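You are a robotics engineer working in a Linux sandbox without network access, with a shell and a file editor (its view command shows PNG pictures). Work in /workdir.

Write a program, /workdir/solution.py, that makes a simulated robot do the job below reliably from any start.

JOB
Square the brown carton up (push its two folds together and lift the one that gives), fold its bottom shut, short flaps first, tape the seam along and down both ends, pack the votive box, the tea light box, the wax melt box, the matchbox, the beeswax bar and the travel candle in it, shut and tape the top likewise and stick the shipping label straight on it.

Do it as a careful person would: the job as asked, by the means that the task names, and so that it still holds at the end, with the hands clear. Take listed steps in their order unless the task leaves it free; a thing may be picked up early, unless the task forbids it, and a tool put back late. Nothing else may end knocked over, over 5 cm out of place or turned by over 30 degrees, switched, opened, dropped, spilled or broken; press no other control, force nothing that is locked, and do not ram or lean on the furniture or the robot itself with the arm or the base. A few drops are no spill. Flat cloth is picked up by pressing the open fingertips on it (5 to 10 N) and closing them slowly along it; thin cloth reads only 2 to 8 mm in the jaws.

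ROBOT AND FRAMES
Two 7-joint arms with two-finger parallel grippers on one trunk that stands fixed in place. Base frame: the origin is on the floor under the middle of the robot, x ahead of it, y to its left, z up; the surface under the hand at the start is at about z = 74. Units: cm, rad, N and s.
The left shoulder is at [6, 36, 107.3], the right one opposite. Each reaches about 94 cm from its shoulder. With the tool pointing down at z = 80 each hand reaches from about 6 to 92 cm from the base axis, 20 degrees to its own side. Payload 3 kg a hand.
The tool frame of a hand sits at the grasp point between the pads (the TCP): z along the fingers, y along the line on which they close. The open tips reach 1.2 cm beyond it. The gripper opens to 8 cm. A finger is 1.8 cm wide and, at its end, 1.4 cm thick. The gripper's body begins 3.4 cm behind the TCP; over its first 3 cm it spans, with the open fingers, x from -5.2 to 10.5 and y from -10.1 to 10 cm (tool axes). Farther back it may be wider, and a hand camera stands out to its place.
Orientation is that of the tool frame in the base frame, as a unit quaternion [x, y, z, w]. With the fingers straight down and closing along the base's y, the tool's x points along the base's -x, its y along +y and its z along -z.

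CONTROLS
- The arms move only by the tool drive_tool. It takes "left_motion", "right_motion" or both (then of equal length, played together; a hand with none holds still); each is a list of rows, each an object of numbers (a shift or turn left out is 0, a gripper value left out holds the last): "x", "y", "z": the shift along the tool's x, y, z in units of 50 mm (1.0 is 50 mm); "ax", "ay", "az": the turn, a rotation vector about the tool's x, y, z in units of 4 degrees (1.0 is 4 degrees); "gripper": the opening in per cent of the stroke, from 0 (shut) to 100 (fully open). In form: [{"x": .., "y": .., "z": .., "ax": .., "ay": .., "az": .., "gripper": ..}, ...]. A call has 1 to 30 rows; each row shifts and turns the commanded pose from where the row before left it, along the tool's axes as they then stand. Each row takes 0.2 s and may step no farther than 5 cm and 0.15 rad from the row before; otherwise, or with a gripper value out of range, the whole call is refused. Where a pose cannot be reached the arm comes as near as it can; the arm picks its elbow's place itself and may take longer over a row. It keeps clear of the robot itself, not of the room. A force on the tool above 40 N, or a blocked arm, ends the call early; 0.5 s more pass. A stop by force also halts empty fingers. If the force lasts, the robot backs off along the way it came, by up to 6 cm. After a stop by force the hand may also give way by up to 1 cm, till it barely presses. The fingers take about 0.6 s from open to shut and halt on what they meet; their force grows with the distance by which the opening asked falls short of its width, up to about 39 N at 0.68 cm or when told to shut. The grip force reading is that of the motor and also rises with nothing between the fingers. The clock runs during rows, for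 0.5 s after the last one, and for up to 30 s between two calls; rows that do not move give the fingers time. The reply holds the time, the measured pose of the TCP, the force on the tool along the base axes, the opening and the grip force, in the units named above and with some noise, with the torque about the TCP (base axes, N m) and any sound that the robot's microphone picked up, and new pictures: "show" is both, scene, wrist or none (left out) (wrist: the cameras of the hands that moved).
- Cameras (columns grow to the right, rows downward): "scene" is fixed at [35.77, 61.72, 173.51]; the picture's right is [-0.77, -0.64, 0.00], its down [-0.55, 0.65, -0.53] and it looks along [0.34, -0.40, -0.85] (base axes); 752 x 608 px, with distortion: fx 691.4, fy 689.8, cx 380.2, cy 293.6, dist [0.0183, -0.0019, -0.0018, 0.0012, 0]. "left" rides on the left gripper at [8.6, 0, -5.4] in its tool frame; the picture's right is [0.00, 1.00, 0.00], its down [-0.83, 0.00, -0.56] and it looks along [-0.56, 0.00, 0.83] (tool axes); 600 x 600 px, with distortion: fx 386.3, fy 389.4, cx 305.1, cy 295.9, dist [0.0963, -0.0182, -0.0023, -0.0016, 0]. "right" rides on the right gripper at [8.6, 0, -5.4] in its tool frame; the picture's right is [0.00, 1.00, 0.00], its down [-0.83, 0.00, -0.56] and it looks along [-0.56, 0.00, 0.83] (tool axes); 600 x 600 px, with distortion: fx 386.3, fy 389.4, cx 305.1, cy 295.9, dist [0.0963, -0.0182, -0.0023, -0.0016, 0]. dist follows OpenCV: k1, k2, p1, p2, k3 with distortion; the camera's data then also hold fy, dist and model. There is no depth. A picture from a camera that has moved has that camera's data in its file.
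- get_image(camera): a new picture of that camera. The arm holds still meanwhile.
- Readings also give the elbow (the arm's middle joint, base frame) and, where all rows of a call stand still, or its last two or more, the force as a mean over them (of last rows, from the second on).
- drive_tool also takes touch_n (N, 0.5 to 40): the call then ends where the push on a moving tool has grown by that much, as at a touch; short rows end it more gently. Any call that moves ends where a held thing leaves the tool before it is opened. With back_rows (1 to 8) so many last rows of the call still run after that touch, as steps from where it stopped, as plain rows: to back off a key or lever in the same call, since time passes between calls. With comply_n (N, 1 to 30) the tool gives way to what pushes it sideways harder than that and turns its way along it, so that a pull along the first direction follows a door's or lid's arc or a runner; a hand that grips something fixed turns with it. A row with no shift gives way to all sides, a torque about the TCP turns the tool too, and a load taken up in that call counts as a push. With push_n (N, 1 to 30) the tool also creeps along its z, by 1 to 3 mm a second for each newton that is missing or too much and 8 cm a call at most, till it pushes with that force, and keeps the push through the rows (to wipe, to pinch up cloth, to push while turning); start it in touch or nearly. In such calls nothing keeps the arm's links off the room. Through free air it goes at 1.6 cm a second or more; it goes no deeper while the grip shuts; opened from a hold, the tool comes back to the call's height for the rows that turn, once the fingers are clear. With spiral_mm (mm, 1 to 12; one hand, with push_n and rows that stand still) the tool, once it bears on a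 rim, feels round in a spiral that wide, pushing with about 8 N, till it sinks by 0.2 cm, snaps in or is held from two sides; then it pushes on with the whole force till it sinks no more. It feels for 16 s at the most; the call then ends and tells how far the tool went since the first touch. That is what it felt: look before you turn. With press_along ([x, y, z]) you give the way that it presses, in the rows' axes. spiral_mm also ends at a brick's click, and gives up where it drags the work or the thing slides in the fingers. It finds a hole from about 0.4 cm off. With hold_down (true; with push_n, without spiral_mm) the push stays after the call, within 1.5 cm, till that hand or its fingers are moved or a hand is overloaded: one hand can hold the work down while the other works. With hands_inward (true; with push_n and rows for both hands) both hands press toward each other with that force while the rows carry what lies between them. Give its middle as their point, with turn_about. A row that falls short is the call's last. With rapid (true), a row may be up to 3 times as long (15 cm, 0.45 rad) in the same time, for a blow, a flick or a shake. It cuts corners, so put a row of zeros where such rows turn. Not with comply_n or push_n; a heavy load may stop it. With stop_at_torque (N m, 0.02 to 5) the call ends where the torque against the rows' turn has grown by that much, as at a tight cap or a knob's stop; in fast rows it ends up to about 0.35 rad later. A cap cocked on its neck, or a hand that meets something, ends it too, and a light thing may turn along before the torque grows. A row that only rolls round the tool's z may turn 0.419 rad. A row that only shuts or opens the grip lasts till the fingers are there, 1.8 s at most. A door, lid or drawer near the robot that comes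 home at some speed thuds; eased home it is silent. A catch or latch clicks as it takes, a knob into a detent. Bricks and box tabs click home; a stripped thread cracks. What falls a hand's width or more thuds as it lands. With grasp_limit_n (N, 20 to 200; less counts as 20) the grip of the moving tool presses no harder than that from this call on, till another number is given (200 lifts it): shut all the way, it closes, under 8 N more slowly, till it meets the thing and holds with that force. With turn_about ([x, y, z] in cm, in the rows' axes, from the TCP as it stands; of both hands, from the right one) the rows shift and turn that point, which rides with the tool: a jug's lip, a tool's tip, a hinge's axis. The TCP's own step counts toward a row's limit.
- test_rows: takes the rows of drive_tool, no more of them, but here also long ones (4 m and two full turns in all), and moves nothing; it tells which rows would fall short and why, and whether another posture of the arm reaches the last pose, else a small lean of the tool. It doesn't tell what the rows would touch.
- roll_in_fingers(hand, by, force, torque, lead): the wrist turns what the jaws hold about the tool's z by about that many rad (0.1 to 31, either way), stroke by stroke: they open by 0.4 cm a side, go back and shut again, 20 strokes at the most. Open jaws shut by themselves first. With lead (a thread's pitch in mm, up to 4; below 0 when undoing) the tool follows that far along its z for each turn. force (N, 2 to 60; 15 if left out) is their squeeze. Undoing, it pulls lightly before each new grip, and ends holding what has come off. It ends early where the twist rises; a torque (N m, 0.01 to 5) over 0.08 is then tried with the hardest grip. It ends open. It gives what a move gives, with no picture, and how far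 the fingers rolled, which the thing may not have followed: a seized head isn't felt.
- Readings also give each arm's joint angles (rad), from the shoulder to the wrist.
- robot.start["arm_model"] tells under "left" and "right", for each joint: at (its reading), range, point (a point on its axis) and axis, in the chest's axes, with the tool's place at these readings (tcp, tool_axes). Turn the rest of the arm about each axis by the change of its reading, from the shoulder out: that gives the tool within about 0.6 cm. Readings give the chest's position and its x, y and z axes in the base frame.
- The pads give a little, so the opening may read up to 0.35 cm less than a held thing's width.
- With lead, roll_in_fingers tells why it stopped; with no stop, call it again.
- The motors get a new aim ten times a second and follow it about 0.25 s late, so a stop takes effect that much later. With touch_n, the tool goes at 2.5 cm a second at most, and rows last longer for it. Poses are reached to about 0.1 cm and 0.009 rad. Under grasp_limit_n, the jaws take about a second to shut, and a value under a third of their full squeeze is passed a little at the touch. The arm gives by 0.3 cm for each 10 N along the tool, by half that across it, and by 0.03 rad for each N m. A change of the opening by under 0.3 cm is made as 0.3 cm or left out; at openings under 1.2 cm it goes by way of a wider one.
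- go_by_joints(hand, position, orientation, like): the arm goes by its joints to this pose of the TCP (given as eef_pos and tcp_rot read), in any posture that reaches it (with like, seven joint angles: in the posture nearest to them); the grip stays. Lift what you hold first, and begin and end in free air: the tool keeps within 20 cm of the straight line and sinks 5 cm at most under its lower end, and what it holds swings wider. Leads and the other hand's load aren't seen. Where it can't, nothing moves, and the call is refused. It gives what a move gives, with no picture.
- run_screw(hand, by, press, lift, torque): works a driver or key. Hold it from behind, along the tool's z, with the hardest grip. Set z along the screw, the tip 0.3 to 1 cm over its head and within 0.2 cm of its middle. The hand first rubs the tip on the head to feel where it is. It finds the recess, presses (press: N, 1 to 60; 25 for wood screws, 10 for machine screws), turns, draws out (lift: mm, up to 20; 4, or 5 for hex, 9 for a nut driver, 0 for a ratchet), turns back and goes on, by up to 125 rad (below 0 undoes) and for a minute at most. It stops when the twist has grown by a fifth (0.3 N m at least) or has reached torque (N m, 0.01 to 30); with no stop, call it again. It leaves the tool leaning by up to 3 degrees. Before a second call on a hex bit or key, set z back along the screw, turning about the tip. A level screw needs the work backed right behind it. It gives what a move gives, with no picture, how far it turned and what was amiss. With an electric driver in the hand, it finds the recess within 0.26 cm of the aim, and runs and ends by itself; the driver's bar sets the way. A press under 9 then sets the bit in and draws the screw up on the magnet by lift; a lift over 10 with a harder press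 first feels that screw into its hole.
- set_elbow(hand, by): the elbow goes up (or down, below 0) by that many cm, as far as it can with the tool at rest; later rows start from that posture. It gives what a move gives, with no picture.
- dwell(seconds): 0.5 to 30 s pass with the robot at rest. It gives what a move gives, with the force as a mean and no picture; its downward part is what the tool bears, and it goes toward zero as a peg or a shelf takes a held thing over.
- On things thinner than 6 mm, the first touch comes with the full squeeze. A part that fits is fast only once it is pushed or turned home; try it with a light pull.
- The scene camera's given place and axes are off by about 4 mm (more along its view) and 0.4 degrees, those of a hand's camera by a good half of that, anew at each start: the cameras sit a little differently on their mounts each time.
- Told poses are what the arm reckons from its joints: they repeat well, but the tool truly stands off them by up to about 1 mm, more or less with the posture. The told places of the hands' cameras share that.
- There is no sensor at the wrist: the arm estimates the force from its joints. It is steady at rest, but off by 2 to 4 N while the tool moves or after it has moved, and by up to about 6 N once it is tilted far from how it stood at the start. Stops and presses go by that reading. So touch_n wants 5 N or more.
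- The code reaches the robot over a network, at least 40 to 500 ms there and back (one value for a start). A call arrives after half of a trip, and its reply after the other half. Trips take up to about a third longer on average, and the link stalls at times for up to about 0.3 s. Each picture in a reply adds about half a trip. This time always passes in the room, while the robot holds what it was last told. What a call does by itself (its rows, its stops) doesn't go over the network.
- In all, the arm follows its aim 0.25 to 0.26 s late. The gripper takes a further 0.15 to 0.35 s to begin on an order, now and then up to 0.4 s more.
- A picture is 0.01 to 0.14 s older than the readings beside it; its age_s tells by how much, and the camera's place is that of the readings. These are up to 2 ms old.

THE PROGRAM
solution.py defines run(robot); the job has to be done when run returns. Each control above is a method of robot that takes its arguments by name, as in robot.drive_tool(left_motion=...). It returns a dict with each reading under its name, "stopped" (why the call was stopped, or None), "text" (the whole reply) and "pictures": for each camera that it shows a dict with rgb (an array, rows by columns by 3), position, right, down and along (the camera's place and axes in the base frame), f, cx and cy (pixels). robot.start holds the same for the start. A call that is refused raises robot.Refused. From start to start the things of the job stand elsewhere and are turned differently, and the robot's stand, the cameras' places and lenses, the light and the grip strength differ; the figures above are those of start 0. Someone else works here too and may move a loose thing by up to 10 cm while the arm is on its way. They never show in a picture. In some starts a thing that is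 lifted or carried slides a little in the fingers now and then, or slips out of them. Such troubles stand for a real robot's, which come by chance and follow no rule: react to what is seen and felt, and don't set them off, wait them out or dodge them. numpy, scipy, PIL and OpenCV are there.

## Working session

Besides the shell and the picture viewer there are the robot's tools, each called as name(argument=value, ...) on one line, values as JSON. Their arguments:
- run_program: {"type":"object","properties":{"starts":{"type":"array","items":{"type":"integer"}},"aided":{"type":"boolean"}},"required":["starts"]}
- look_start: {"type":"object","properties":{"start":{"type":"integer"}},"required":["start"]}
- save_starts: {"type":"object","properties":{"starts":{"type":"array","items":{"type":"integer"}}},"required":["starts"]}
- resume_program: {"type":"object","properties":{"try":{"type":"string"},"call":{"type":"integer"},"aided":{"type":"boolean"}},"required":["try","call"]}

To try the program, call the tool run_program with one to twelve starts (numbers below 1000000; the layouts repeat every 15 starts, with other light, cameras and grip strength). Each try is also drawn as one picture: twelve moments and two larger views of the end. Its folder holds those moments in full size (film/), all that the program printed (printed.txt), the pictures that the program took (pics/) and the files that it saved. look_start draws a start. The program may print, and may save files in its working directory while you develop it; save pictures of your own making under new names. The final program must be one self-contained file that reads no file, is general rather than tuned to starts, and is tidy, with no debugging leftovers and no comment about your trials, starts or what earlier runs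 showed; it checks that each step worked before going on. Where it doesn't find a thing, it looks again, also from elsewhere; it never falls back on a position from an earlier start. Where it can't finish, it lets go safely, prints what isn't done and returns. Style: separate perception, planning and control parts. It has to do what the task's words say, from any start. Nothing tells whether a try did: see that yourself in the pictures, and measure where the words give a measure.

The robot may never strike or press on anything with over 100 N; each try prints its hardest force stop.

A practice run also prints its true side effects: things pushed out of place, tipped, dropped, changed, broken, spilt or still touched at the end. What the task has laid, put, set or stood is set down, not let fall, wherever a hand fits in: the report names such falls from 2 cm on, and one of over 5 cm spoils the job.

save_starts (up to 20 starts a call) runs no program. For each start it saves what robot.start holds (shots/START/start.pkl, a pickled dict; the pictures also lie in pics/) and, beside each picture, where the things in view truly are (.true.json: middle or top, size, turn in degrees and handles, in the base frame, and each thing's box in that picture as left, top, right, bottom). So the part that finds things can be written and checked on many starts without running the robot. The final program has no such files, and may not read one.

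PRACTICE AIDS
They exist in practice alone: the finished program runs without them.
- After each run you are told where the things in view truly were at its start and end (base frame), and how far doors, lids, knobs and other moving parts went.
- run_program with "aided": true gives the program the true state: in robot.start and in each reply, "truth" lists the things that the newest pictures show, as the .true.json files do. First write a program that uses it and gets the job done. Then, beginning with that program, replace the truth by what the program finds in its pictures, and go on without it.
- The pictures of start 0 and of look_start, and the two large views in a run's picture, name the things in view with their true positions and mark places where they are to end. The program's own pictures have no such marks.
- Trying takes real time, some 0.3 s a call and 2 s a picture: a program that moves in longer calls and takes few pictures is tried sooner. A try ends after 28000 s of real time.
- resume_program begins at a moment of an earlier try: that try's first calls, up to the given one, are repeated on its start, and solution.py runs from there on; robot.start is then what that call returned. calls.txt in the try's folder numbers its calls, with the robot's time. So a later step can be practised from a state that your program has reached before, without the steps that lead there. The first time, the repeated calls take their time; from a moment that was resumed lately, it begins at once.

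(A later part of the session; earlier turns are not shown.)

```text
truly, at the end (base frame, cm): brown carton middle [62.2, 15.5, 79.2], turned -4.0 degrees; shipping label middle [61.4, 3.7, 84.5], turned -94.0 degrees; brown carton left top flap middle [54.8, 7.9, 83.9], turned to 90.0 degrees (shut 90.0, open 0.0); brown carton front top flap middle [61.9, 11.4, 84.3], turned to 90.3 degrees (shut 90.0, open 0.0); brown carton left wall middle [50.8, 8.0, 79.2], turned to 87.7 degrees (shut 90.0, open 0.0); brown carton back top flap middle [62.0, 3.2, 84.3], turned to 90.1 degrees (shut 90.0, open 0.0); brown carton right top flap middle [69.0, 6.7, 83.9], turned to 90.0 degrees (shut 90.0, open 0.0); brown carton front bottom flap middle [61.9, 11.4, 74.2], turned to 90.0 degrees (shut 90.0, open 0.0); brown carton back wall middle [61.7, -0.9, 79.2], turned to 92.3 degrees (shut 90.0, open 0.0); brown carton right wall middle [73.1, 6.6, 79.2], turned to 87.7 degrees (shut 90.0, open 0.0); brown carton back bottom flap middle [62.0, 3.2, 74.2], turned to 90.0 degrees (shut 90.0, open 0.0)
truly, parts that move: brown carton back bottom flap turns from 90 (shut) to 0 (open) degrees: 0 at the start, -3.6 to 90.3 on the way, 90 at the end; brown carton right bottom flap turns from 90 (shut) to 0 (open) degrees: -0 at the start, -0 to 117.2 on the way, 89.8 at the end; brown carton left bottom flap turns from 90 (shut) to 0 (open) degrees: 0 at the start, 0 to 114.2 on the way, 89.7 at the end; brown carton front bottom flap turns from 90 (shut) to 0 (open) degrees: 0 at the start, -1.5 to 90.3 on the way, 90 at the end; brown carton left wall turns from 90 (shut) to 0 (open) degrees: 2 at the start, 2 to 108.2 on the way, 87.7 at the end; brown carton back wall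 turns from 90 (shut) to 0 (open) degrees: 178 at the start, 45 to 178 on the way, 92.3 at the end; brown carton left top flap turns from 90 (shut) to 0 (open) degrees: 0 at the start, 0 to 117.8 on the way, 90 at the end; brown carton front top flap turns from 90 (shut) to 0 (open) degrees: 0 at the start, -91.1 to 90.3 on the way, 90.3 at the end
Trying again: the goods are not where they were seen
The carton is packed, taped and labelled.

start 57: the program ran to its end; ended at 1090 s after 572 calls; force stops 0; side effects: none; picture: runs/096_start57/film.png
truly, at the start (base frame, cm): brown carton middle [72.7, 9.3, 74.2], turned -98.0 degrees; votive box middle [71.5, 46.7, 76.1], turned -11.0 degrees; brown carton inside top [68.3, 9.9, 82.3], turned -98.0 degrees; tea light box middle [86.1, 34.2, 75.7], turned 169.0 degrees; wax melt box middle [83.6, 43.8, 75.4], turned 125.0 degrees; matchbox middle [91.7, 13.8, 74.9], turned -124.0 degrees; beeswax bar middle [89.8, 25.1, 75.1], turned 21.0 degrees; travel candle middle [58.8, 43.9, 75.8], turned 21.0 degrees; shipping label middle [77.5, -44.0, 81.5], turned -90.0 degrees; brown carton back bottom flap middle [61.3, -5.2, 75.1], turned to 0.0 degrees (shut 90.0, open 0.0); brown carton right bottom flap middle [61.3, -8.3, 74.5], turned to -0.0 degrees (shut 90.0, open 0.0); brown carton left bottom flap middle [64.4, 13.5, 74.8], turned to 0.0 degrees (shut 90.0, open 0.0); brown carton front bottom flap middle [63.6, 10.6, 74.2], turned to 0.0 degrees (shut 90.0, open 0.0); brown carton back wall middle [70.4, -6.6, 75.1], turned to 178.0 degrees (shut 90.0, open 0.0)
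truly, at the end (base frame, cm): brown carton middle [63.4, 15.4, 79.2], turned -2.0 degrees; shipping label middle [62.4, 3.3, 84.5], turned -93.0 degrees; brown carton left top flap middle [56.1, 7.6, 83.9], turned to 90.0 degrees (shut 90.0, open 0.0); brown carton front top flap middle [63.2, 11.3, 84.3], turned to 90.3 degrees (shut 90.0, open 0.0); brown carton left wall middle [52.0, 7.6, 79.2], turned to 89.0 degrees (shut 90.0, open 0.0); brown carton back top flap middle [63.2, 3.1, 84.3], turned to 90.1 degrees (shut 90.0, open 0.0); brown carton right top flap middle [70.3, 6.9, 83.9], turned to 90.0 degrees (shut 90.0, open 0.0); brown carton front bottom flap middle [63.2, 11.3, 74.2], turned to 90.0 degrees (shut 90.0, open 0.0); brown carton back wall middle [63.0, -1.0, 79.2], turned to 91.0 degrees (shut 90.0, open 0.0); brown carton right wall middle [74.4, 6.8, 79.2], turned to 89.0 degrees (shut 90.0, open 0.0); brown carton back bottom flap middle [63.2, 3.1, 74.2], turned to 90.0 degrees (shut 90.0, open 0.0)
truly, parts that move: brown carton back bottom flap turns from 90 (shut) to 0 (open) degrees: 0 at the start, -2.6 to 90.3 on the way, 90 at the end; brown carton right bottom flap turns from 90 (shut) to 0 (open) degrees: -0 at the start, -0 to 122 on the way, 89.8 at the end; brown carton left bottom flap turns from 90 (shut) to 0 (open) degrees: 0 at the start, 0 to 116.4 on the way, 89.7 at the end; brown carton front bottom flap turns from 90 (shut) to 0 (open) degrees: 0 at the start, -1.5 to 90.3 on the way, 90 at the end; brown carton back wall turns from 90 (shut) to 0 (open) degrees: 178 at the start, 45 to 178 on the way, 91 at the end; brown carton right wall turns from 90 (shut) to 0 (open) degrees: 2 at the start, 2 to 135 on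 the way, 89 at the end; brown carton left wall turns from 90 (shut) to 0 (open) degrees: 2 at the start, 2 to 108.9 on the way, 89 at the end; brown carton left top flap turns from 90 (shut) to 0 (open) degrees: 0 at the start, 0 to 119.9 on the way, 90 at the end
The carton is packed, taped and labelled.

start 58: the program ran to its end; ended at 981 s after 542 calls; force stops 0; side effects: none; picture: runs/096_start58/film.png
truly, at the start (base frame, cm): brown carton middle [64.2, 15.3, 74.2], turned -82.0 degrees; votive box middle [58.6, 44.3, 76.1], turned -99.0 degrees; brown carton inside top [59.8, 14.7, 82.3], turned -82.0 degrees; tea light box middle [72.5, 55.8, 75.7], turned 121.0 degrees; wax melt box middle [82.8, 26.6, 75.4], turned -94.0 degrees; matchbox middle [91.5, 50.8, 74.9], turned 168.0 degrees; beeswax bar middle [69.1, 42.1, 75.1], turned 102.0 degrees; travel candle middle [78.7, 40.8, 75.8], turned 153.0 degrees; shipping label middle [69.4, -37.1, 81.5], turned -117.0 degrees; brown carton back bottom flap middle [57.2, -1.7, 75.1], turned to 0.0 degrees (shut 90.0, open 0.0); brown carton back wall middle [66.3, -0.5, 75.1], turned to 178.0 degrees (shut 90.0, open 0.0); brown carton back top flap middle [75.3, 0.7, 75.1], turned to 0.0 degrees (shut 90.0, open 0.0); brown carton front bottom flap middle [55.1, 14.1, 74.2], turned to 0.0 degrees (shut 90.0, open 0.0); red tape gun middle [78.5, -17.7, 76.9], turned 6.0 degrees; brown carton left bottom flap middle [55.1, 17.2, 74.8], turned to 0.0 degrees (shut 90.0, open 0.0); brown carton left wall middle [63.8, 18.3, 74.8], turned to 2.0 degrees (shut 90.0, open 0.0)
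truly, at the end (base frame, cm): brown carton middle [62.4, 16.3, 79.2], turned -1.0 degrees; shipping label middle [62.2, 5.1, 84.5], turned -93.0 degrees; brown carton left top flap middle [55.4, 8.2, 83.9], turned to 90.0 degrees (shut 90.0, open 0.0); brown carton front top flap middle [62.4, 12.2, 84.3], turned to 90.3 degrees (shut 90.0, open 0.0); brown carton left wall middle [51.4, 8.2, 79.2], turned to 88.5 degrees (shut 90.0, open 0.0); brown carton back top flap middle [62.7, 4.0, 84.3], turned to 90.1 degrees (shut 90.0, open 0.0); brown carton right top flap middle [69.7, 7.9, 83.9], turned to 90.0 degrees (shut 90.0, open 0.0); brown carton front bottom flap middle [62.4, 12.2, 74.2], turned to 90.0 degrees (shut 90.0, open 0.0); brown carton back wall middle [62.6, -0.1, 79.2], turned to 91.5 degrees (shut 90.0, open 0.0); brown carton right wall middle [73.7, 7.9, 79.2], turned to 88.5 degrees (shut 90.0, open 0.0); brown carton back bottom flap middle [62.7, 4.0, 74.2], turned to 90.0 degrees (shut 90.0, open 0.0); label feeder middle [71.7, -38.3, 77.7], turned -117.0 degrees
truly, parts that move: brown carton back bottom flap turns from 90 (shut) to 0 (open) degrees: 0 at the start, -2.6 to 90.3 on the way, 90 at the end; brown carton back wall turns from 90 (shut) to 0 (open) degrees: 178 at the start, 45 to 178 on the way, 91.5 at the end; brown carton back top flap turns from 90 (shut) to 0 (open) degrees: 0 at the start, -90 to 90.3 on the way, 90.1 at the end; brown carton front bottom flap turns from 90 (shut) to 0 (open) degrees: 0 at the start, -1.5 to 90.3 on the way, 90 at the end; brown carton left bottom flap turns from 90 (shut) to 0 (open) degrees: 0 at the start, 0 to 118.6 on the way, 89.7 at the end; brown carton left wall turns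 from 90 (shut) to 0 (open) degrees: 2 at the start, 2 to 109.5 on the way, 88.5 at the end; brown carton right wall turns from 90 (shut) to 0 (open) degrees: 2 at the start, 2 to 135 on the way, 88.5 at the end; brown carton right top flap turns from 90 (shut) to 0 (open) degrees: -0 at the start, -0 to 124.8 on the way, 90 at the end
Trying again: the label has stayed on the finger
The carton is packed, taped and labelled.

start 59: the program ran to its end; ended at 1293 s after 657 calls; force stops 1, the hardest at 40 N; side effects: none; picture: runs/096_start59/film.png
truly, at the start (base frame, cm): brown carton middle [70.4, 6.1, 74.2], turned -95.0 degrees; votive box middle [92.9, 16.5, 76.1], turned -93.0 degrees; brown carton inside top [65.9, 6.5, 82.3], turned -95.0 degrees; tea light box middle [68.1, 43.5, 75.7], turned 138.0 degrees; wax melt box middle [92.8, 27.8, 75.4], turned -163.0 degrees; matchbox middle [72.8, 24.3, 74.9], turned 97.0 degrees; beeswax bar middle [58.6, 44.9, 75.1], turned 101.0 degrees; travel candle middle [79.0, 42.9, 75.8], turned -14.0 degrees; shipping label middle [69.6, -45.0, 81.5], turned -87.0 degrees; brown carton back bottom flap middle [59.8, -9.0, 75.1], turned to 0.0 degrees (shut 90.0, open 0.0); brown carton back wall middle [68.9, -9.8, 75.1], turned to 178.0 degrees (shut 90.0, open 0.0); brown carton right bottom flap middle [60.0, -12.0, 74.5], turned to -0.0 degrees (shut 90.0, open 0.0); brown carton right wall middle [68.7, -12.8, 74.5], turned to 2.0 degrees (shut 90.0, open 0.0); brown carton back top flap middle [78.0, -10.6, 75.1], turned to 0.0 degrees (shut 90.0, open 0.0); brown carton right top flap middle [77.4, -13.6, 74.5], turned to -0.0 degrees (shut 90.0, open 0.0); red tape gun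 middle [73.7, -29.1, 76.9], turned 4.0 degrees
truly, at the end (base frame, cm): brown carton middle [62.4, 16.4, 79.2], turned -1.0 degrees; shipping label middle [63.1, 5.0, 84.5], turned -91.0 degrees; brown carton left top flap middle [55.3, 8.4, 83.9], turned to 90.0 degrees (shut 90.0, open 0.0); brown carton front top flap middle [62.3, 12.3, 84.3], turned to 90.3 degrees (shut 90.0, open 0.0); brown carton left wall middle [51.2, 8.3, 79.2], turned to 89.1 degrees (shut 90.0, open 0.0); brown carton back top flap middle [62.5, 4.1, 84.3], turned to 90.1 degrees (shut 90.0, open 0.0); brown carton right top flap middle [69.5, 8.1, 83.9], turned to 90.0 degrees (shut 90.0, open 0.0); brown carton front bottom flap middle [62.3, 12.3, 74.2], turned to 90.0 degrees (shut 90.0, open 0.0); brown carton back wall middle [62.4, 0.0, 79.2], turned to 90.9 degrees (shut 90.0, open 0.0); brown carton right wall middle [73.6, 8.1, 79.2], turned to 89.1 degrees (shut 90.0, open 0.0); brown carton back bottom flap middle [62.5, 4.1, 74.2], turned to 90.0 degrees (shut 90.0, open 0.0); label feeder middle [72.7, -44.8, 77.7], turned -87.0 degrees
truly, parts that move: brown carton back bottom flap turns from 90 (shut) to 0 (open) degrees: 0 at the start, -2.7 to 90.3 on the way, 90 at the end; brown carton back wall turns from 90 (shut) to 0 (open) degrees: 178 at the start, 45 to 178 on the way, 90.9 at the end; brown carton right bottom flap turns from 90 (shut) to 0 (open) degrees: -0 at the start, -0 to 114.9 on the way, 89.7 at the end; brown carton right wall turns from 90 (shut) to 0 (open) degrees: 2 at the start, 2 to 135 on the way, 89.1 at the end; brown carton back top flap turns from 90 (shut) to 0 (open) degrees: 0 at the start, -90.8 to 90.3 on the way, 90.1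 at the end; brown carton right top flap turns from 90 (shut) to 0 (open) degrees: -0 at the start, -0 to 125.8 on the way, 90 at the end; brown carton left bottom flap turns from 90 (shut) to 0 (open) degrees: 0 at the start, 0 to 111.7 on the way, 89.7 at the end; brown carton front bottom flap turns from 90 (shut) to 0 (open) degrees: 0 at the start, -1.5 to 90.3 on the way, 90 at the end
Trying again: the tape does not hold the flaps
Trying again: stopped in row 10 (right hand): the force on the tool passed its limit at 40 N (the readings are from after the stop); the commanded pose is now the measured one
The carton is packed, taped and labelled.

start 60: the program ran to its end; ended at 1002 s after 509 calls; force stops 0; side effects: none; picture: runs/096_start60/film.png
truly, at the start (base frame, cm): brown carton middle [65.7, 14.7, 74.2], turned -67.0 degrees; votive box middle [60.0, 33.2, 76.1], turned 134.0 degrees; brown carton inside top [61.6, 12.9, 82.3], turned -67.0 degrees; tea light box middle [83.7, 56.4, 75.7], turned -113.0 degrees; wax melt box middle [70.6, 45.7, 75.4], turned 22.0 degrees; matchbox middle [72.3, 35.0, 74.9], turned -101.0 degrees; beeswax bar middle [84.7, 29.0, 75.1], turned 24.0 degrees; travel candle middle [54.7, 49.6, 75.8], turned 47.0 degrees; shipping label middle [84.8, -36.6, 81.5], turned -86.0 degrees; brown carton back bottom flap middle [63.5, -3.6, 75.1], turned to 0.0 degrees (shut 90.0, open 0.0); brown carton right bottom flap middle [65.1, -6.2, 74.5], turned to -0.0 degrees (shut 90.0, open 0.0); brown carton front bottom flap middle [57.3, 11.1, 74.2], turned to 0.0 degrees (shut 90.0, open 0.0); brown carton left bottom flap middle [56.5, 14.0, 74.8], turned to 0.0 degrees (shut 90.0, open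 0.0); brown carton back wall middle [72.0, 0.0, 75.1], turned to 178.0 degrees (shut 90.0, open 0.0); brown carton left wall middle [64.5, 17.4, 74.8], turned to 2.0 degrees (shut 90.0, open 0.0); brown carton left top flap middle [72.6, 20.9, 74.8], turned to 0.0 degrees (shut 90.0, open 0.0)
truly, at the end (base frame, cm): brown carton middle [62.9, 15.7, 79.2], turned -2.0 degrees; shipping label middle [62.8, 4.0, 84.5], turned -92.0 degrees; brown carton left top flap middle [55.7, 7.8, 83.9], turned to 90.0 degrees (shut 90.0, open 0.0); brown carton front top flap middle [62.8, 11.6, 84.3], turned to 90.3 degrees (shut 90.0, open 0.0); brown carton left wall middle [51.7, 7.8, 79.2], turned to 88.5 degrees (shut 90.0, open 0.0); brown carton back top flap middle [62.9, 3.4, 84.3], turned to 90.1 degrees (shut 90.0, open 0.0); brown carton right top flap middle [69.9, 7.2, 83.9], turned to 90.0 degrees (shut 90.0, open 0.0); brown carton front bottom flap middle [62.8, 11.6, 74.2], turned to 90.0 degrees (shut 90.0, open 0.0); brown carton back wall middle [62.8, -0.7, 79.2], turned to 91.5 degrees (shut 90.0, open 0.0); brown carton right wall middle [74.0, 7.2, 79.2], turned to 88.5 degrees (shut 90.0, open 0.0); brown carton back bottom flap middle [62.9, 3.4, 74.2], turned to 90.0 degrees (shut 90.0, open 0.0)
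truly, parts that move: brown carton back bottom flap turns from 90 (shut) to 0 (open) degrees: 0 at the start, -2.8 to 90.3 on the way, 90 at the end; brown carton right bottom flap turns from 90 (shut) to 0 (open) degrees: -0 at the start, -0 to 120.8 on the way, 89.8 at the end; brown carton front bottom flap turns from 90 (shut) to 0 (open) degrees: 0 at the start, -1.5 to 90.3 on the way, 90 at the end; brown carton left bottom flap turns from 90 (shut) to 0 (open) degrees: 0 at the start, 0 to 120 on the way, 89.7 at the end; brown carton back wall turns from 90 (shut) to 0 (open) degrees: 178 at the start, 45 to 178 on the way, 91.5 at the end; brown carton left wall turns from 90 (shut) to 0 (open) degrees: 2 at the start, 2 to 110.3 on the way, 88.5 at the end; brown carton left top flap turns from 90 (shut) to 0 (open) degrees: 0 at the start, 0 to 119 on the way, 90 at the end; brown carton front top flap turns from 90 (shut) to 0 (open) degrees: 0 at the start, -90.1 to 90.3 on the way, 90.3 at the end
The carton is packed, taped and labelled.

start 61: the program ran to its end; ended at 1135 s after 539 calls; force stops 0; side effects: none; picture: runs/096_start61/film.png
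truly, at the start (base frame, cm): brown carton middle [73.0, 18.0, 74.2], turned -90.0 degrees; votive box middle [73.2, 57.1, 76.1], turned 25.0 degrees; brown carton inside top [68.5, 18.0, 82.3], turned -90.0 degrees; tea light box middle [73.5, 46.4, 75.7], turned -29.0 degrees; wax melt box middle [85.4, 47.4, 75.4], turned -173.0 degrees; matchbox middle [67.3, 34.0, 74.9], turned -155.0 degrees; beeswax bar middle [86.1, 36.8, 75.1], turned -153.0 degrees; travel candle middle [65.2, 56.2, 75.8], turned 12.0 degrees; shipping label middle [77.5, -34.0, 81.5], turned -90.0 degrees; brown carton back bottom flap middle [63.9, 2.0, 75.1], turned to 0.0 degrees (shut 90.0, open 0.0); brown carton back wall middle [73.0, 2.0, 75.1], turned to 178.0 degrees (shut 90.0, open 0.0); red tape gun middle [73.9, -19.1, 76.9], turned 10.0 degrees; brown carton front bottom flap middle [63.9, 18.0, 74.2], turned to 0.0 degrees (shut 90.0, open 0.0); brown carton left bottom flap middle [64.3, 21.0, 74.8], turned to 0.0 degrees (shut 90.0, open 0.0); brown carton back top flap middle [82.1, 2.0, 75.1], turned to 0.0 degrees (shut 90.0, open 0.0); brown carton left wall middle [73.0, 21.0, 74.8], turned to 2.0 degrees (shut 90.0, open 0.0)
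truly, at the end (base frame, cm): brown carton middle [62.7, 16.7, 79.2], turned -1.0 degrees; shipping label middle [63.5, 5.1, 84.5], turned -90.0 degrees; brown carton left top flap middle [55.8, 8.8, 83.9], turned to 90.0 degrees (shut 90.0, open 0.0); brown carton front top flap middle [62.7, 12.6, 84.3], turned to 90.3 degrees (shut 90.0, open 0.0); brown carton left wall middle [51.7, 8.7, 79.2], turned to 87.9 degrees (shut 90.0, open 0.0); brown carton back top flap middle [63.1, 4.4, 84.3], turned to 90.1 degrees (shut 90.0, open 0.0); brown carton right top flap middle [70.0, 8.3, 83.9], turned to 90.0 degrees (shut 90.0, open 0.0); brown carton front bottom flap middle [62.7, 12.6, 74.2], turned to 90.0 degrees (shut 90.0, open 0.0); brown carton back wall middle [63.0, 0.3, 79.2], turned to 92.1 degrees (shut 90.0, open 0.0); brown carton right wall middle [74.1, 8.3, 79.2], turned to 87.9 degrees (shut 90.0, open 0.0); brown carton back bottom flap middle [63.1, 4.4, 74.2], turned to 90.0 degrees (shut 90.0, open 0.0)
truly, parts that move: brown carton back bottom flap turns from 90 (shut) to 0 (open) degrees: 0 at the start, -2.6 to 90.3 on the way, 90 at the end; brown carton back wall turns from 90 (shut) to 0 (open) degrees: 178 at the start, 45 to 178 on the way, 92.1 at the end; brown carton front bottom flap turns from 90 (shut) to 0 (open) degrees: 0 at the start, -1.5 to 90.3 on the way, 90 at the end; brown carton left bottom flap turns from 90 (shut) to 0 (open) degrees: 0 at the start, 0 to 119.7 on the way, 89.7 at the end; brown carton back top flap turns from 90 (shut) to 0 (open) degrees: 0 at the start, -89.9 to 90.3 on the way, 90.1 at the end; brown carton left wall turns from 90 (shut) to 0 (open) degrees: 2 at the start, 2 to 109 on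 the way, 87.9 at the end; brown carton right bottom flap turns from 90 (shut) to 0 (open) degrees: -0 at the start, -0 to 118.6 on the way, 89.8 at the end; brown carton left top flap turns from 90 (shut) to 0 (open) degrees: 0 at the start, 0 to 119.1 on the way, 90 at the end
Trying again: stopped in row 9 (left hand): the force on the tool changed by as much as was asked; the commanded pose now lies on the row's line, as far along as the tool got
The carton is packed, taped and labelled.

start 62: the program ran to its end; ended at 977 s after 535 calls; force stops 1, the hardest at 40 N; side effects: none; picture: runs/096_start62/film.png
truly, at the start (base frame, cm): brown carton middle [68.4, 16.9, 74.2], turned -76.0 degrees; votive box middle [72.4, 55.6, 76.1], turned 105.0 degrees; brown carton inside top [64.1, 15.8, 82.3], turned -76.0 degrees; tea light box middle [83.7, 33.5, 75.7], turned 95.0 degrees; wax melt box middle [77.0, 46.0, 75.4], turned -102.0 degrees; matchbox middle [86.3, 49.3, 74.9], turned -145.0 degrees; beeswax bar middle [73.1, 35.5, 75.1], turned -20.0 degrees; travel candle middle [59.3, 40.7, 75.8], turned -84.0 degrees; shipping label middle [76.7, -35.9, 81.5], turned -87.0 degrees; brown carton back bottom flap middle [63.4, -0.8, 75.1], turned to 0.0 degrees (shut 90.0, open 0.0); brown carton right bottom flap middle [64.5, -3.7, 74.5], turned to -0.0 degrees (shut 90.0, open 0.0); brown carton back wall middle [72.2, 1.4, 75.1], turned to 178.0 degrees (shut 90.0, open 0.0); red tape gun middle [74.2, -17.2, 76.9], turned 14.0 degrees; brown carton front bottom flap middle [59.5, 14.7, 74.2], turned to 0.0 degrees (shut 90.0, open 0.0); brown carton left bottom flap middle [59.2, 17.7, 74.8], turned to 0.0 degrees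 (shut 90.0, open 0.0); brown carton back top flap middle [81.1, 3.5, 75.1], turned to 0.0 degrees (shut 90.0, open 0.0)
truly, at the end (base frame, cm): brown carton middle [60.4, 16.3, 79.2], turned -3.0 degrees; shipping label middle [59.3, 4.4, 84.5], turned -93.0 degrees; brown carton left top flap middle [53.1, 8.6, 83.9], turned to 90.0 degrees (shut 90.0, open 0.0); brown carton front top flap middle [60.2, 12.3, 84.3], turned to 90.3 degrees (shut 90.0, open 0.0); brown carton left wall middle [49.0, 8.7, 79.2], turned to 88.5 degrees (shut 90.0, open 0.0); brown carton back top flap middle [60.2, 4.0, 84.3], turned to 90.1 degrees (shut 90.0, open 0.0); brown carton right top flap middle [67.3, 7.7, 83.9], turned to 90.0 degrees (shut 90.0, open 0.0); brown carton front bottom flap middle [60.2, 12.3, 74.2], turned to 90.0 degrees (shut 90.0, open 0.0); brown carton back wall middle [60.0, 0.0, 79.2], turned to 91.5 degrees (shut 90.0, open 0.0); brown carton right wall middle [71.4, 7.6, 79.2], turned to 88.5 degrees (shut 90.0, open 0.0); brown carton back bottom flap middle [60.2, 4.0, 74.2], turned to 90.0 degrees (shut 90.0, open 0.0)
truly, parts that move: brown carton back bottom flap turns from 90 (shut) to 0 (open) degrees: 0 at the start, -2.6 to 90.3 on the way, 90 at the end; brown carton right bottom flap turns from 90 (shut) to 0 (open) degrees: -0 at the start, -0 to 116.8 on the way, 89.8 at the end; brown carton back wall turns from 90 (shut) to 0 (open) degrees: 178 at the start, 45 to 178 on the way, 91.5 at the end; brown carton front bottom flap turns from 90 (shut) to 0 (open) degrees: 0 at the start, -1.5 to 90.3 on the way, 90 at the end; brown carton left bottom flap turns from 90 (shut) to 0 (open) degrees: 0 at the start, 0 to 115.5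 on the way, 89.7 at the end; brown carton back top flap turns from 90 (shut) to 0 (open) degrees: 0 at the start, -90.7 to 90.3 on the way, 90.1 at the end; brown carton left wall turns from 90 (shut) to 0 (open) degrees: 2 at the start, 2 to 108.6 on the way, 88.5 at the end; brown carton left top flap turns from 90 (shut) to 0 (open) degrees: 0 at the start, 0 to 118.3 on the way, 90 at the end
The carton is packed, taped and labelled.

start 63: the program ran to its end; ended at 1163 s after 633 calls; force stops 0; side effects: none; picture: runs/096_start63/film.png
truly, at the start (base frame, cm): brown carton middle [71.1, 8.8, 74.2], turned -81.0 degrees; votive box middle [60.5, 31.1, 76.1], turned 55.0 degrees; brown carton inside top [66.7, 8.1, 82.3], turned -81.0 degrees; tea light box middle [79.3, 29.5, 75.7], turned -174.0 degrees; wax melt box middle [82.7, 50.9, 75.4], turned -12.0 degrees; matchbox middle [78.5, 40.7, 74.9], turned 83.0 degrees; beeswax bar middle [89.4, 19.3, 75.1], turned -179.0 degrees; travel candle middle [63.3, 45.2, 75.8], turned -115.0 degrees; shipping label middle [72.3, -44.7, 81.5], turned -94.0 degrees; brown carton back bottom flap middle [64.7, -8.4, 75.1], turned to 0.0 degrees (shut 90.0, open 0.0); brown carton back wall middle [73.7, -7.0, 75.1], turned to 178.0 degrees (shut 90.0, open 0.0); red tape gun middle [80.8, -26.3, 76.9], turned 10.0 degrees; brown carton back top flap middle [82.7, -5.5, 75.1], turned to 0.0 degrees (shut 90.0, open 0.0); brown carton front bottom flap middle [62.1, 7.3, 74.2], turned to 0.0 degrees (shut 90.0, open 0.0); brown carton left bottom flap middle [62.0, 10.4, 74.8], turned to 0.0 degrees (shut 90.0, open 0.0); brown carton left wall middle [70.6, 11.8, 74.8], turned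 to 2.0 degrees (shut 90.0, open 0.0)
truly, at the end (base frame, cm): brown carton middle [61.7, 15.1, 79.2], turned -6.0 degrees; shipping label middle [60.4, 3.3, 84.5], turned -97.0 degrees; brown carton left top flap middle [53.9, 7.8, 83.9], turned to 90.0 degrees (shut 90.0, open 0.0); brown carton front top flap middle [61.3, 11.0, 84.3], turned to 90.3 degrees (shut 90.0, open 0.0); brown carton left wall middle [49.9, 8.1, 79.2], turned to 88.7 degrees (shut 90.0, open 0.0); brown carton back top flap middle [60.7, 2.8, 84.3], turned to 90.1 degrees (shut 90.0, open 0.0); brown carton right top flap middle [68.1, 6.1, 83.9], turned to 90.0 degrees (shut 90.0, open 0.0); brown carton front bottom flap middle [61.3, 11.0, 74.2], turned to 90.0 degrees (shut 90.0, open 0.0); brown carton back wall middle [60.3, -1.2, 79.2], turned to 91.3 degrees (shut 90.0, open 0.0); brown carton right wall middle [72.1, 5.7, 79.2], turned to 88.7 degrees (shut 90.0, open 0.0); brown carton back bottom flap middle [60.7, 2.8, 74.2], turned to 90.0 degrees (shut 90.0, open 0.0)
truly, parts that move: brown carton back bottom flap turns from 90 (shut) to 0 (open) degrees: 0 at the start, -2.6 to 90.3 on the way, 90 at the end; brown carton back wall turns from 90 (shut) to 0 (open) degrees: 178 at the start, 45 to 178 on the way, 91.3 at the end; brown carton back top flap turns from 90 (shut) to 0 (open) degrees: 0 at the start, -90.7 to 90.3 on the way, 90.1 at the end; brown carton front bottom flap turns from 90 (shut) to 0 (open) degrees: 0 at the start, -1.5 to 90.3 on the way, 90 at the end; brown carton left bottom flap turns from 90 (shut) to 0 (open) degrees: 0 at the start, 0 to 119.1 on the way, 89.7 at the end; brown carton left wall turns from 90 (shut) to 0 (open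) degrees: 2 at the start, 2 to 109.9 on the way, 88.7 at the end; brown carton right bottom flap turns from 90 (shut) to 0 (open) degrees: -0 at the start, -0 to 119.9 on the way, 89.8 at the end; brown carton right wall turns from 90 (shut) to 0 (open) degrees: 2 at the start, 2 to 135 on the way, 88.7 at the end
Trying again: no tape was laid on the far wall
Trying again: stopped in row 8 (right hand): the held thing left the tool; the commanded pose is now the measured one
Could not put it back: the gun has slipped out of the fingers
The carton is packed, taped and labelled.

start 64: the program ran to its end; ended at 775 s after 402 calls; force stops 0; side effects: none; picture: runs/096_start64/film.png
truly, at the start (base frame, cm): brown carton middle [72.3, 7.5, 74.2], turned -97.0 degrees; votive box middle [82.1, 49.9, 76.1], turned 56.0 degrees; brown carton inside top [67.9, 8.1, 82.3], turned -97.0 degrees; tea light box middle [70.1, 39.2, 75.7], turned -96.0 degrees; wax melt box middle [70.7, 26.1, 75.4], turned -119.0 degrees; matchbox middle [92.1, 23.2, 74.9], turned 19.0 degrees; beeswax bar middle [81.2, 24.3, 75.1], turned -156.0 degrees; travel candle middle [61.5, 46.6, 75.8], turned 169.0 degrees; shipping label middle [80.3, -47.3, 81.5], turned -97.0 degrees; brown carton back bottom flap middle [61.2, -7.2, 75.1], turned to 0.0 degrees (shut 90.0, open 0.0); brown carton right bottom flap middle [61.3, -10.2, 74.5], turned to -0.0 degrees (shut 90.0, open 0.0); brown carton left bottom flap middle [64.0, 11.6, 74.8], turned to 0.0 degrees (shut 90.0, open 0.0); brown carton back wall middle [70.3, -8.4, 75.1], turned to 178.0 degrees (shut 90.0, open 0.0); brown carton front bottom flap middle [63.3, 8.7, 74.2], turned to 0.0 degrees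 (shut 90.0, open 0.0); brown carton left wall middle [72.7, 10.5, 74.8], turned to 2.0 degrees (shut 90.0, open 0.0); brown carton back top flap middle [79.4, -9.5, 75.1], turned to 0.0 degrees (shut 90.0, open 0.0)
truly, at the end (base frame, cm): brown carton middle [62.7, 16.3, 79.2], turned 0.0 degrees; votive box middle [63.5, 11.5, 76.5], turned 91.0 degrees; brown carton inside top [62.7, 8.1, 74.8], turned 0.0 degrees; tea light box middle [63.3, 4.7, 76.1], turned -90.0 degrees; wax melt box middle [70.7, 26.1, 75.4], turned -119.0 degrees; matchbox middle [71.6, 52.0, 74.9], turned -72.0 degrees; beeswax bar middle [81.2, 24.3, 75.1], turned -156.0 degrees; travel candle middle [63.3, 3.9, 79.6], turned 149.0 degrees; shipping label middle [80.3, -47.3, 81.5], turned -97.0 degrees; brown carton front top flap middle [62.7, 19.6, 86.7], turned to -53.3 degrees (shut 90.0, open 0.0); brown carton right top flap middle [74.2, 8.1, 88.0], turned to 0.1 degrees (shut 90.0, open 0.0); brown carton left top flap middle [52.0, 8.2, 88.0], turned to 1.5 degrees (shut 90.0, open 0.0); brown carton right wall middle [74.2, 8.1, 79.2], turned to 87.6 degrees (shut 90.0, open 0.0); brown carton front bottom flap middle [62.7, 12.2, 74.2], turned to 90.1 degrees (shut 90.0, open 0.0); brown carton right bottom flap middle [70.2, 8.0, 74.6], turned to 89.9 degrees (shut 90.0, open 0.0); brown carton back top flap middle [63.3, -3.3, 86.7], turned to -53.4 degrees (shut 90.0, open 0.0)
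truly, parts that move: brown carton back bottom flap turns from 90 (shut) to 0 (open) degrees: 0 at the start, -4 to 90.3 on the way, 90.1 at the end; brown carton right bottom flap turns from 90 (shut) to 0 (open) degrees: -0 at the start, -0 to 118.2 on the way, 89.9 at the end; brown carton left bottom flap turns from 90 (shut) to 0 (open) degrees: 0 at the start, 0 to 122.5 on the way, 89.9 at the end; brown carton back wall turns from 90 (shut) to 0 (open) degrees: 178 at the start, 45 to 178 on the way, 92.4 at the end; brown carton front bottom flap turns from 90 (shut) to 0 (open) degrees: 0 at the start, -1.5 to 90.3 on the way, 90.1 at the end; brown carton left wall turns from 90 (shut) to 0 (open) degrees: 2 at the start, 2 to 110.2 on the way, 87.6 at the end; brown carton back top flap turns from 90 (shut) to 0 (open) degrees: 0 at the start, -89.5 to 0.6 on the way, -53.4 at the end; brown carton right wall turns from 90 (shut) to 0 (open) degrees: 2 at the start, 2 to 135 on the way, 87.6 at the end
Trying again: stopped in row 4 (left hand): the held thing left the tool; the commanded pose is now the measured one
Trying again: stopped in row 7 (left hand): the held thing left the tool; the commanded pose is now the measured one
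Trying again: the goods are not where they were seen
Trying again: the goods are not where they were seen
Trying again: the goods are not where they were seen
Trying again: the goods are not where they were seen
Trying again: the goods are not where they were seen
Stopped: the goods are not where they were seen. Not done: pack the goods; shut and tape the top; stick the label on; get the label straight; put the tape gun back.
```

```bash
cd /workdir; ls; cat dev/lg; ls runs | tail -15; wc -l dev/*.py | tail -80
```

```text
bak
dev
pics
runs
shots
solution.py
start0
#!/bin/bash
# lg RUN : compact logs
cd /workdir/runs; for d in $1*; do echo "== $d"; sed -E 's/ [0-9.-]+,[0-9.-]+T[0-9.-]+F[0-9-]+[rs]*//g; s/C[0-9]+ [0-9,-]+ s(8[6-9]|2); //g; s/\|touch; \|top; \|near; \|cut; /TAPED /; s/ \(the readings[^;]*;[^;]*//; s/; the commanded[^;]*//; s/the force on the tool passed its limit at/F/g; s/(tea|vot|tra|wax|mat|bee|gun)-?0\.[0-5]; //g; s/ label F[^;]*;//' $d/log.txt | tr '\n' ' ' | cut -c1-1800; echo; done
095_start50
095_start51
095_start52
096_start53
096_start54
096_start55
096_start56
096_start57
096_start58
096_start59
096_start60
096_start61
096_start62
096_start63
096_start64
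   272 dev/a_core.py
   366 dev/b_see.py
     9 dev/build.py
   402 dev/c_plan.py
    33 dev/clear.py
   259 dev/core.py
   664 dev/d_control.py
    64 dev/dbg.py
    70 dev/dbg2.py
     9 dev/drift.py
   532 dev/e_job.py
     2 dev/ed.py
  1949 dev/final_v1.py
    48 dev/kin.py
     8 dev/last.py
    27 dev/layouts.py
   119 dev/lib.py
    47 dev/mock.py
     0 dev/mock_extra.py
    16 dev/mont.py
    14 dev/moves.py
    38 dev/stats.py
    13 dev/stats2.py
   493 dev/steps.py
   135 dev/steps_old.py
   493 dev/steps_v2.py
    17 dev/sum.py
   135 dev/t.py
   140 dev/t2.py
    14 dev/t3.py
     7 dev/t48.py
    26 dev/t_packed.py
    30 dev/t_tow.py
    45 dev/tplan.py
    29 dev/tsee.py
    18 dev/tv.py
    25 dev/x_crease.py
    22 dev/x_crease2.py
    21 dev/x_drop.py
    16 dev/x_label.py
    13 dev/x_press.py
    18 dev/x_roller.py
    20 dev/x_wall.py
  6678 total
```

```bash
cd /workdir; cat runs/096_start64/log.txt | cut -c1-220 | tail -120
```

```text
[0] find: end 58.0; C13 71,-3,-7 s2; 
[13] lay: !20 grasp_good: stopped in row 4 (left hand): the held thing left the tool; the commanded pose is now the measured one; 
FAILED@20 stopped in row 4 (left hand): the held thing left the tool; the comman move_good:1959 pick:1946 grasp_good:1715 shift:1211 move:1208;  L[90.2,23.1,79.4]F[-2,2,-2]w2.3 R[44.0,-36.0,110.0]F[-1,-1,1]w8.0; !34 carr
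FAILED@34 stopped in row 7 (left hand): the held thing left the tool; the comman move_good:1961 carry:1949 travel:1220;  L[88.3,25.5,83.7]F[-2,2,-1]w1.8 R[44.0,-36.0,110.0]F[-1,-1,0]w8.0; mat-0.1; 
[60] square: C64 71,-3,-7 s2; drag [-8.  0.]; C74 63,-3,-7 s2; C98 61,-16,-8 s44; sunk0.39; slid-0.3,-0.1; C123 60,-18,-8 s80; 
[123] stand: C127 60,-18,-8 s80; C144 63,8,0 s80; 
[144] shut: C148 63,8,0 s80; ~C163 63,8,-4 s87; C184 63,8,-6 s88; |touch; 12.3,-5.0T-0.9F-6r 12.3,-4.1T-1.2F-7 11.4,2.0T-0.0F-6rr |top; c0.1 10.3,1.3T-0.3F5 10.0,1.3T-0.1F2 9.3,1.3T-0.1F2r 4.8,1.3T0.2F2r -10.1,1.1T-0.3F2
[240] put: 
[242] turn: C246 63,8,-5 s88; C267 63,8,-0 s88; 
[267] pack: C271 63,8,-0 s88; C286 63,8,0 s88; tea0.6; C312 63,8,0 s88; vot0.1; tra-0.1; 
FAILED@360 the goods are not where they were seen pack_good:2020 ready_grip:2012 move_good:1959 pick:1941;  L[72.0,28.3,83.6]F[0,-2,1]w8.0 R[44.0,-36.0,110.0]F[-1,-1,0]w8.0; 
FAILED@368 the goods are not where they were seen pack_good:2020 ready_grip:2012 move_good:1959 pick:1941;  L[71.9,28.3,83.6]F[2,-2,2]w8.0 R[44.0,-36.0,110.0]F[-1,0,0]w8.0; 
FAILED@375 the goods are not where they were seen pack_good:2020 ready_grip:2012 move_good:1959 pick:1941;  L[71.9,28.3,83.6]F[0,-2,2]w8.0 R[44.0,-36.0,110.0]F[-1,-1,0]w8.0; 
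FAILED@383 the goods are not where they were seen pack_good:2020 ready_grip:2012 move_good:1959 pick:1941;  L[72.0,28.5,83.6]F[1,-3,0]w8.0 R[44.0,-36.0,110.0]F[-1,-1,-1]w8.0; 
FAILED@391 the goods are not where they were seen pack_good:2020 ready_grip:2012 move_good:1959 pick:1941;  L[72.0,28.4,83.5]F[0,-2,1]w8.0 R[44.0,-36.0,110.0]F[-1,0,1]w8.0; 
FAILED@399 the goods are not where they were seen persist:1918 pack:2057 persist:1918 pack_good:2020 ready_grip:2012 move_good:1959 pick:1941;  L[72.0,28.4,83.5]F[0,-1,0]w8.0 R[44.0,-36.0,110.0]F[0,-1,0]w8.0; 
```

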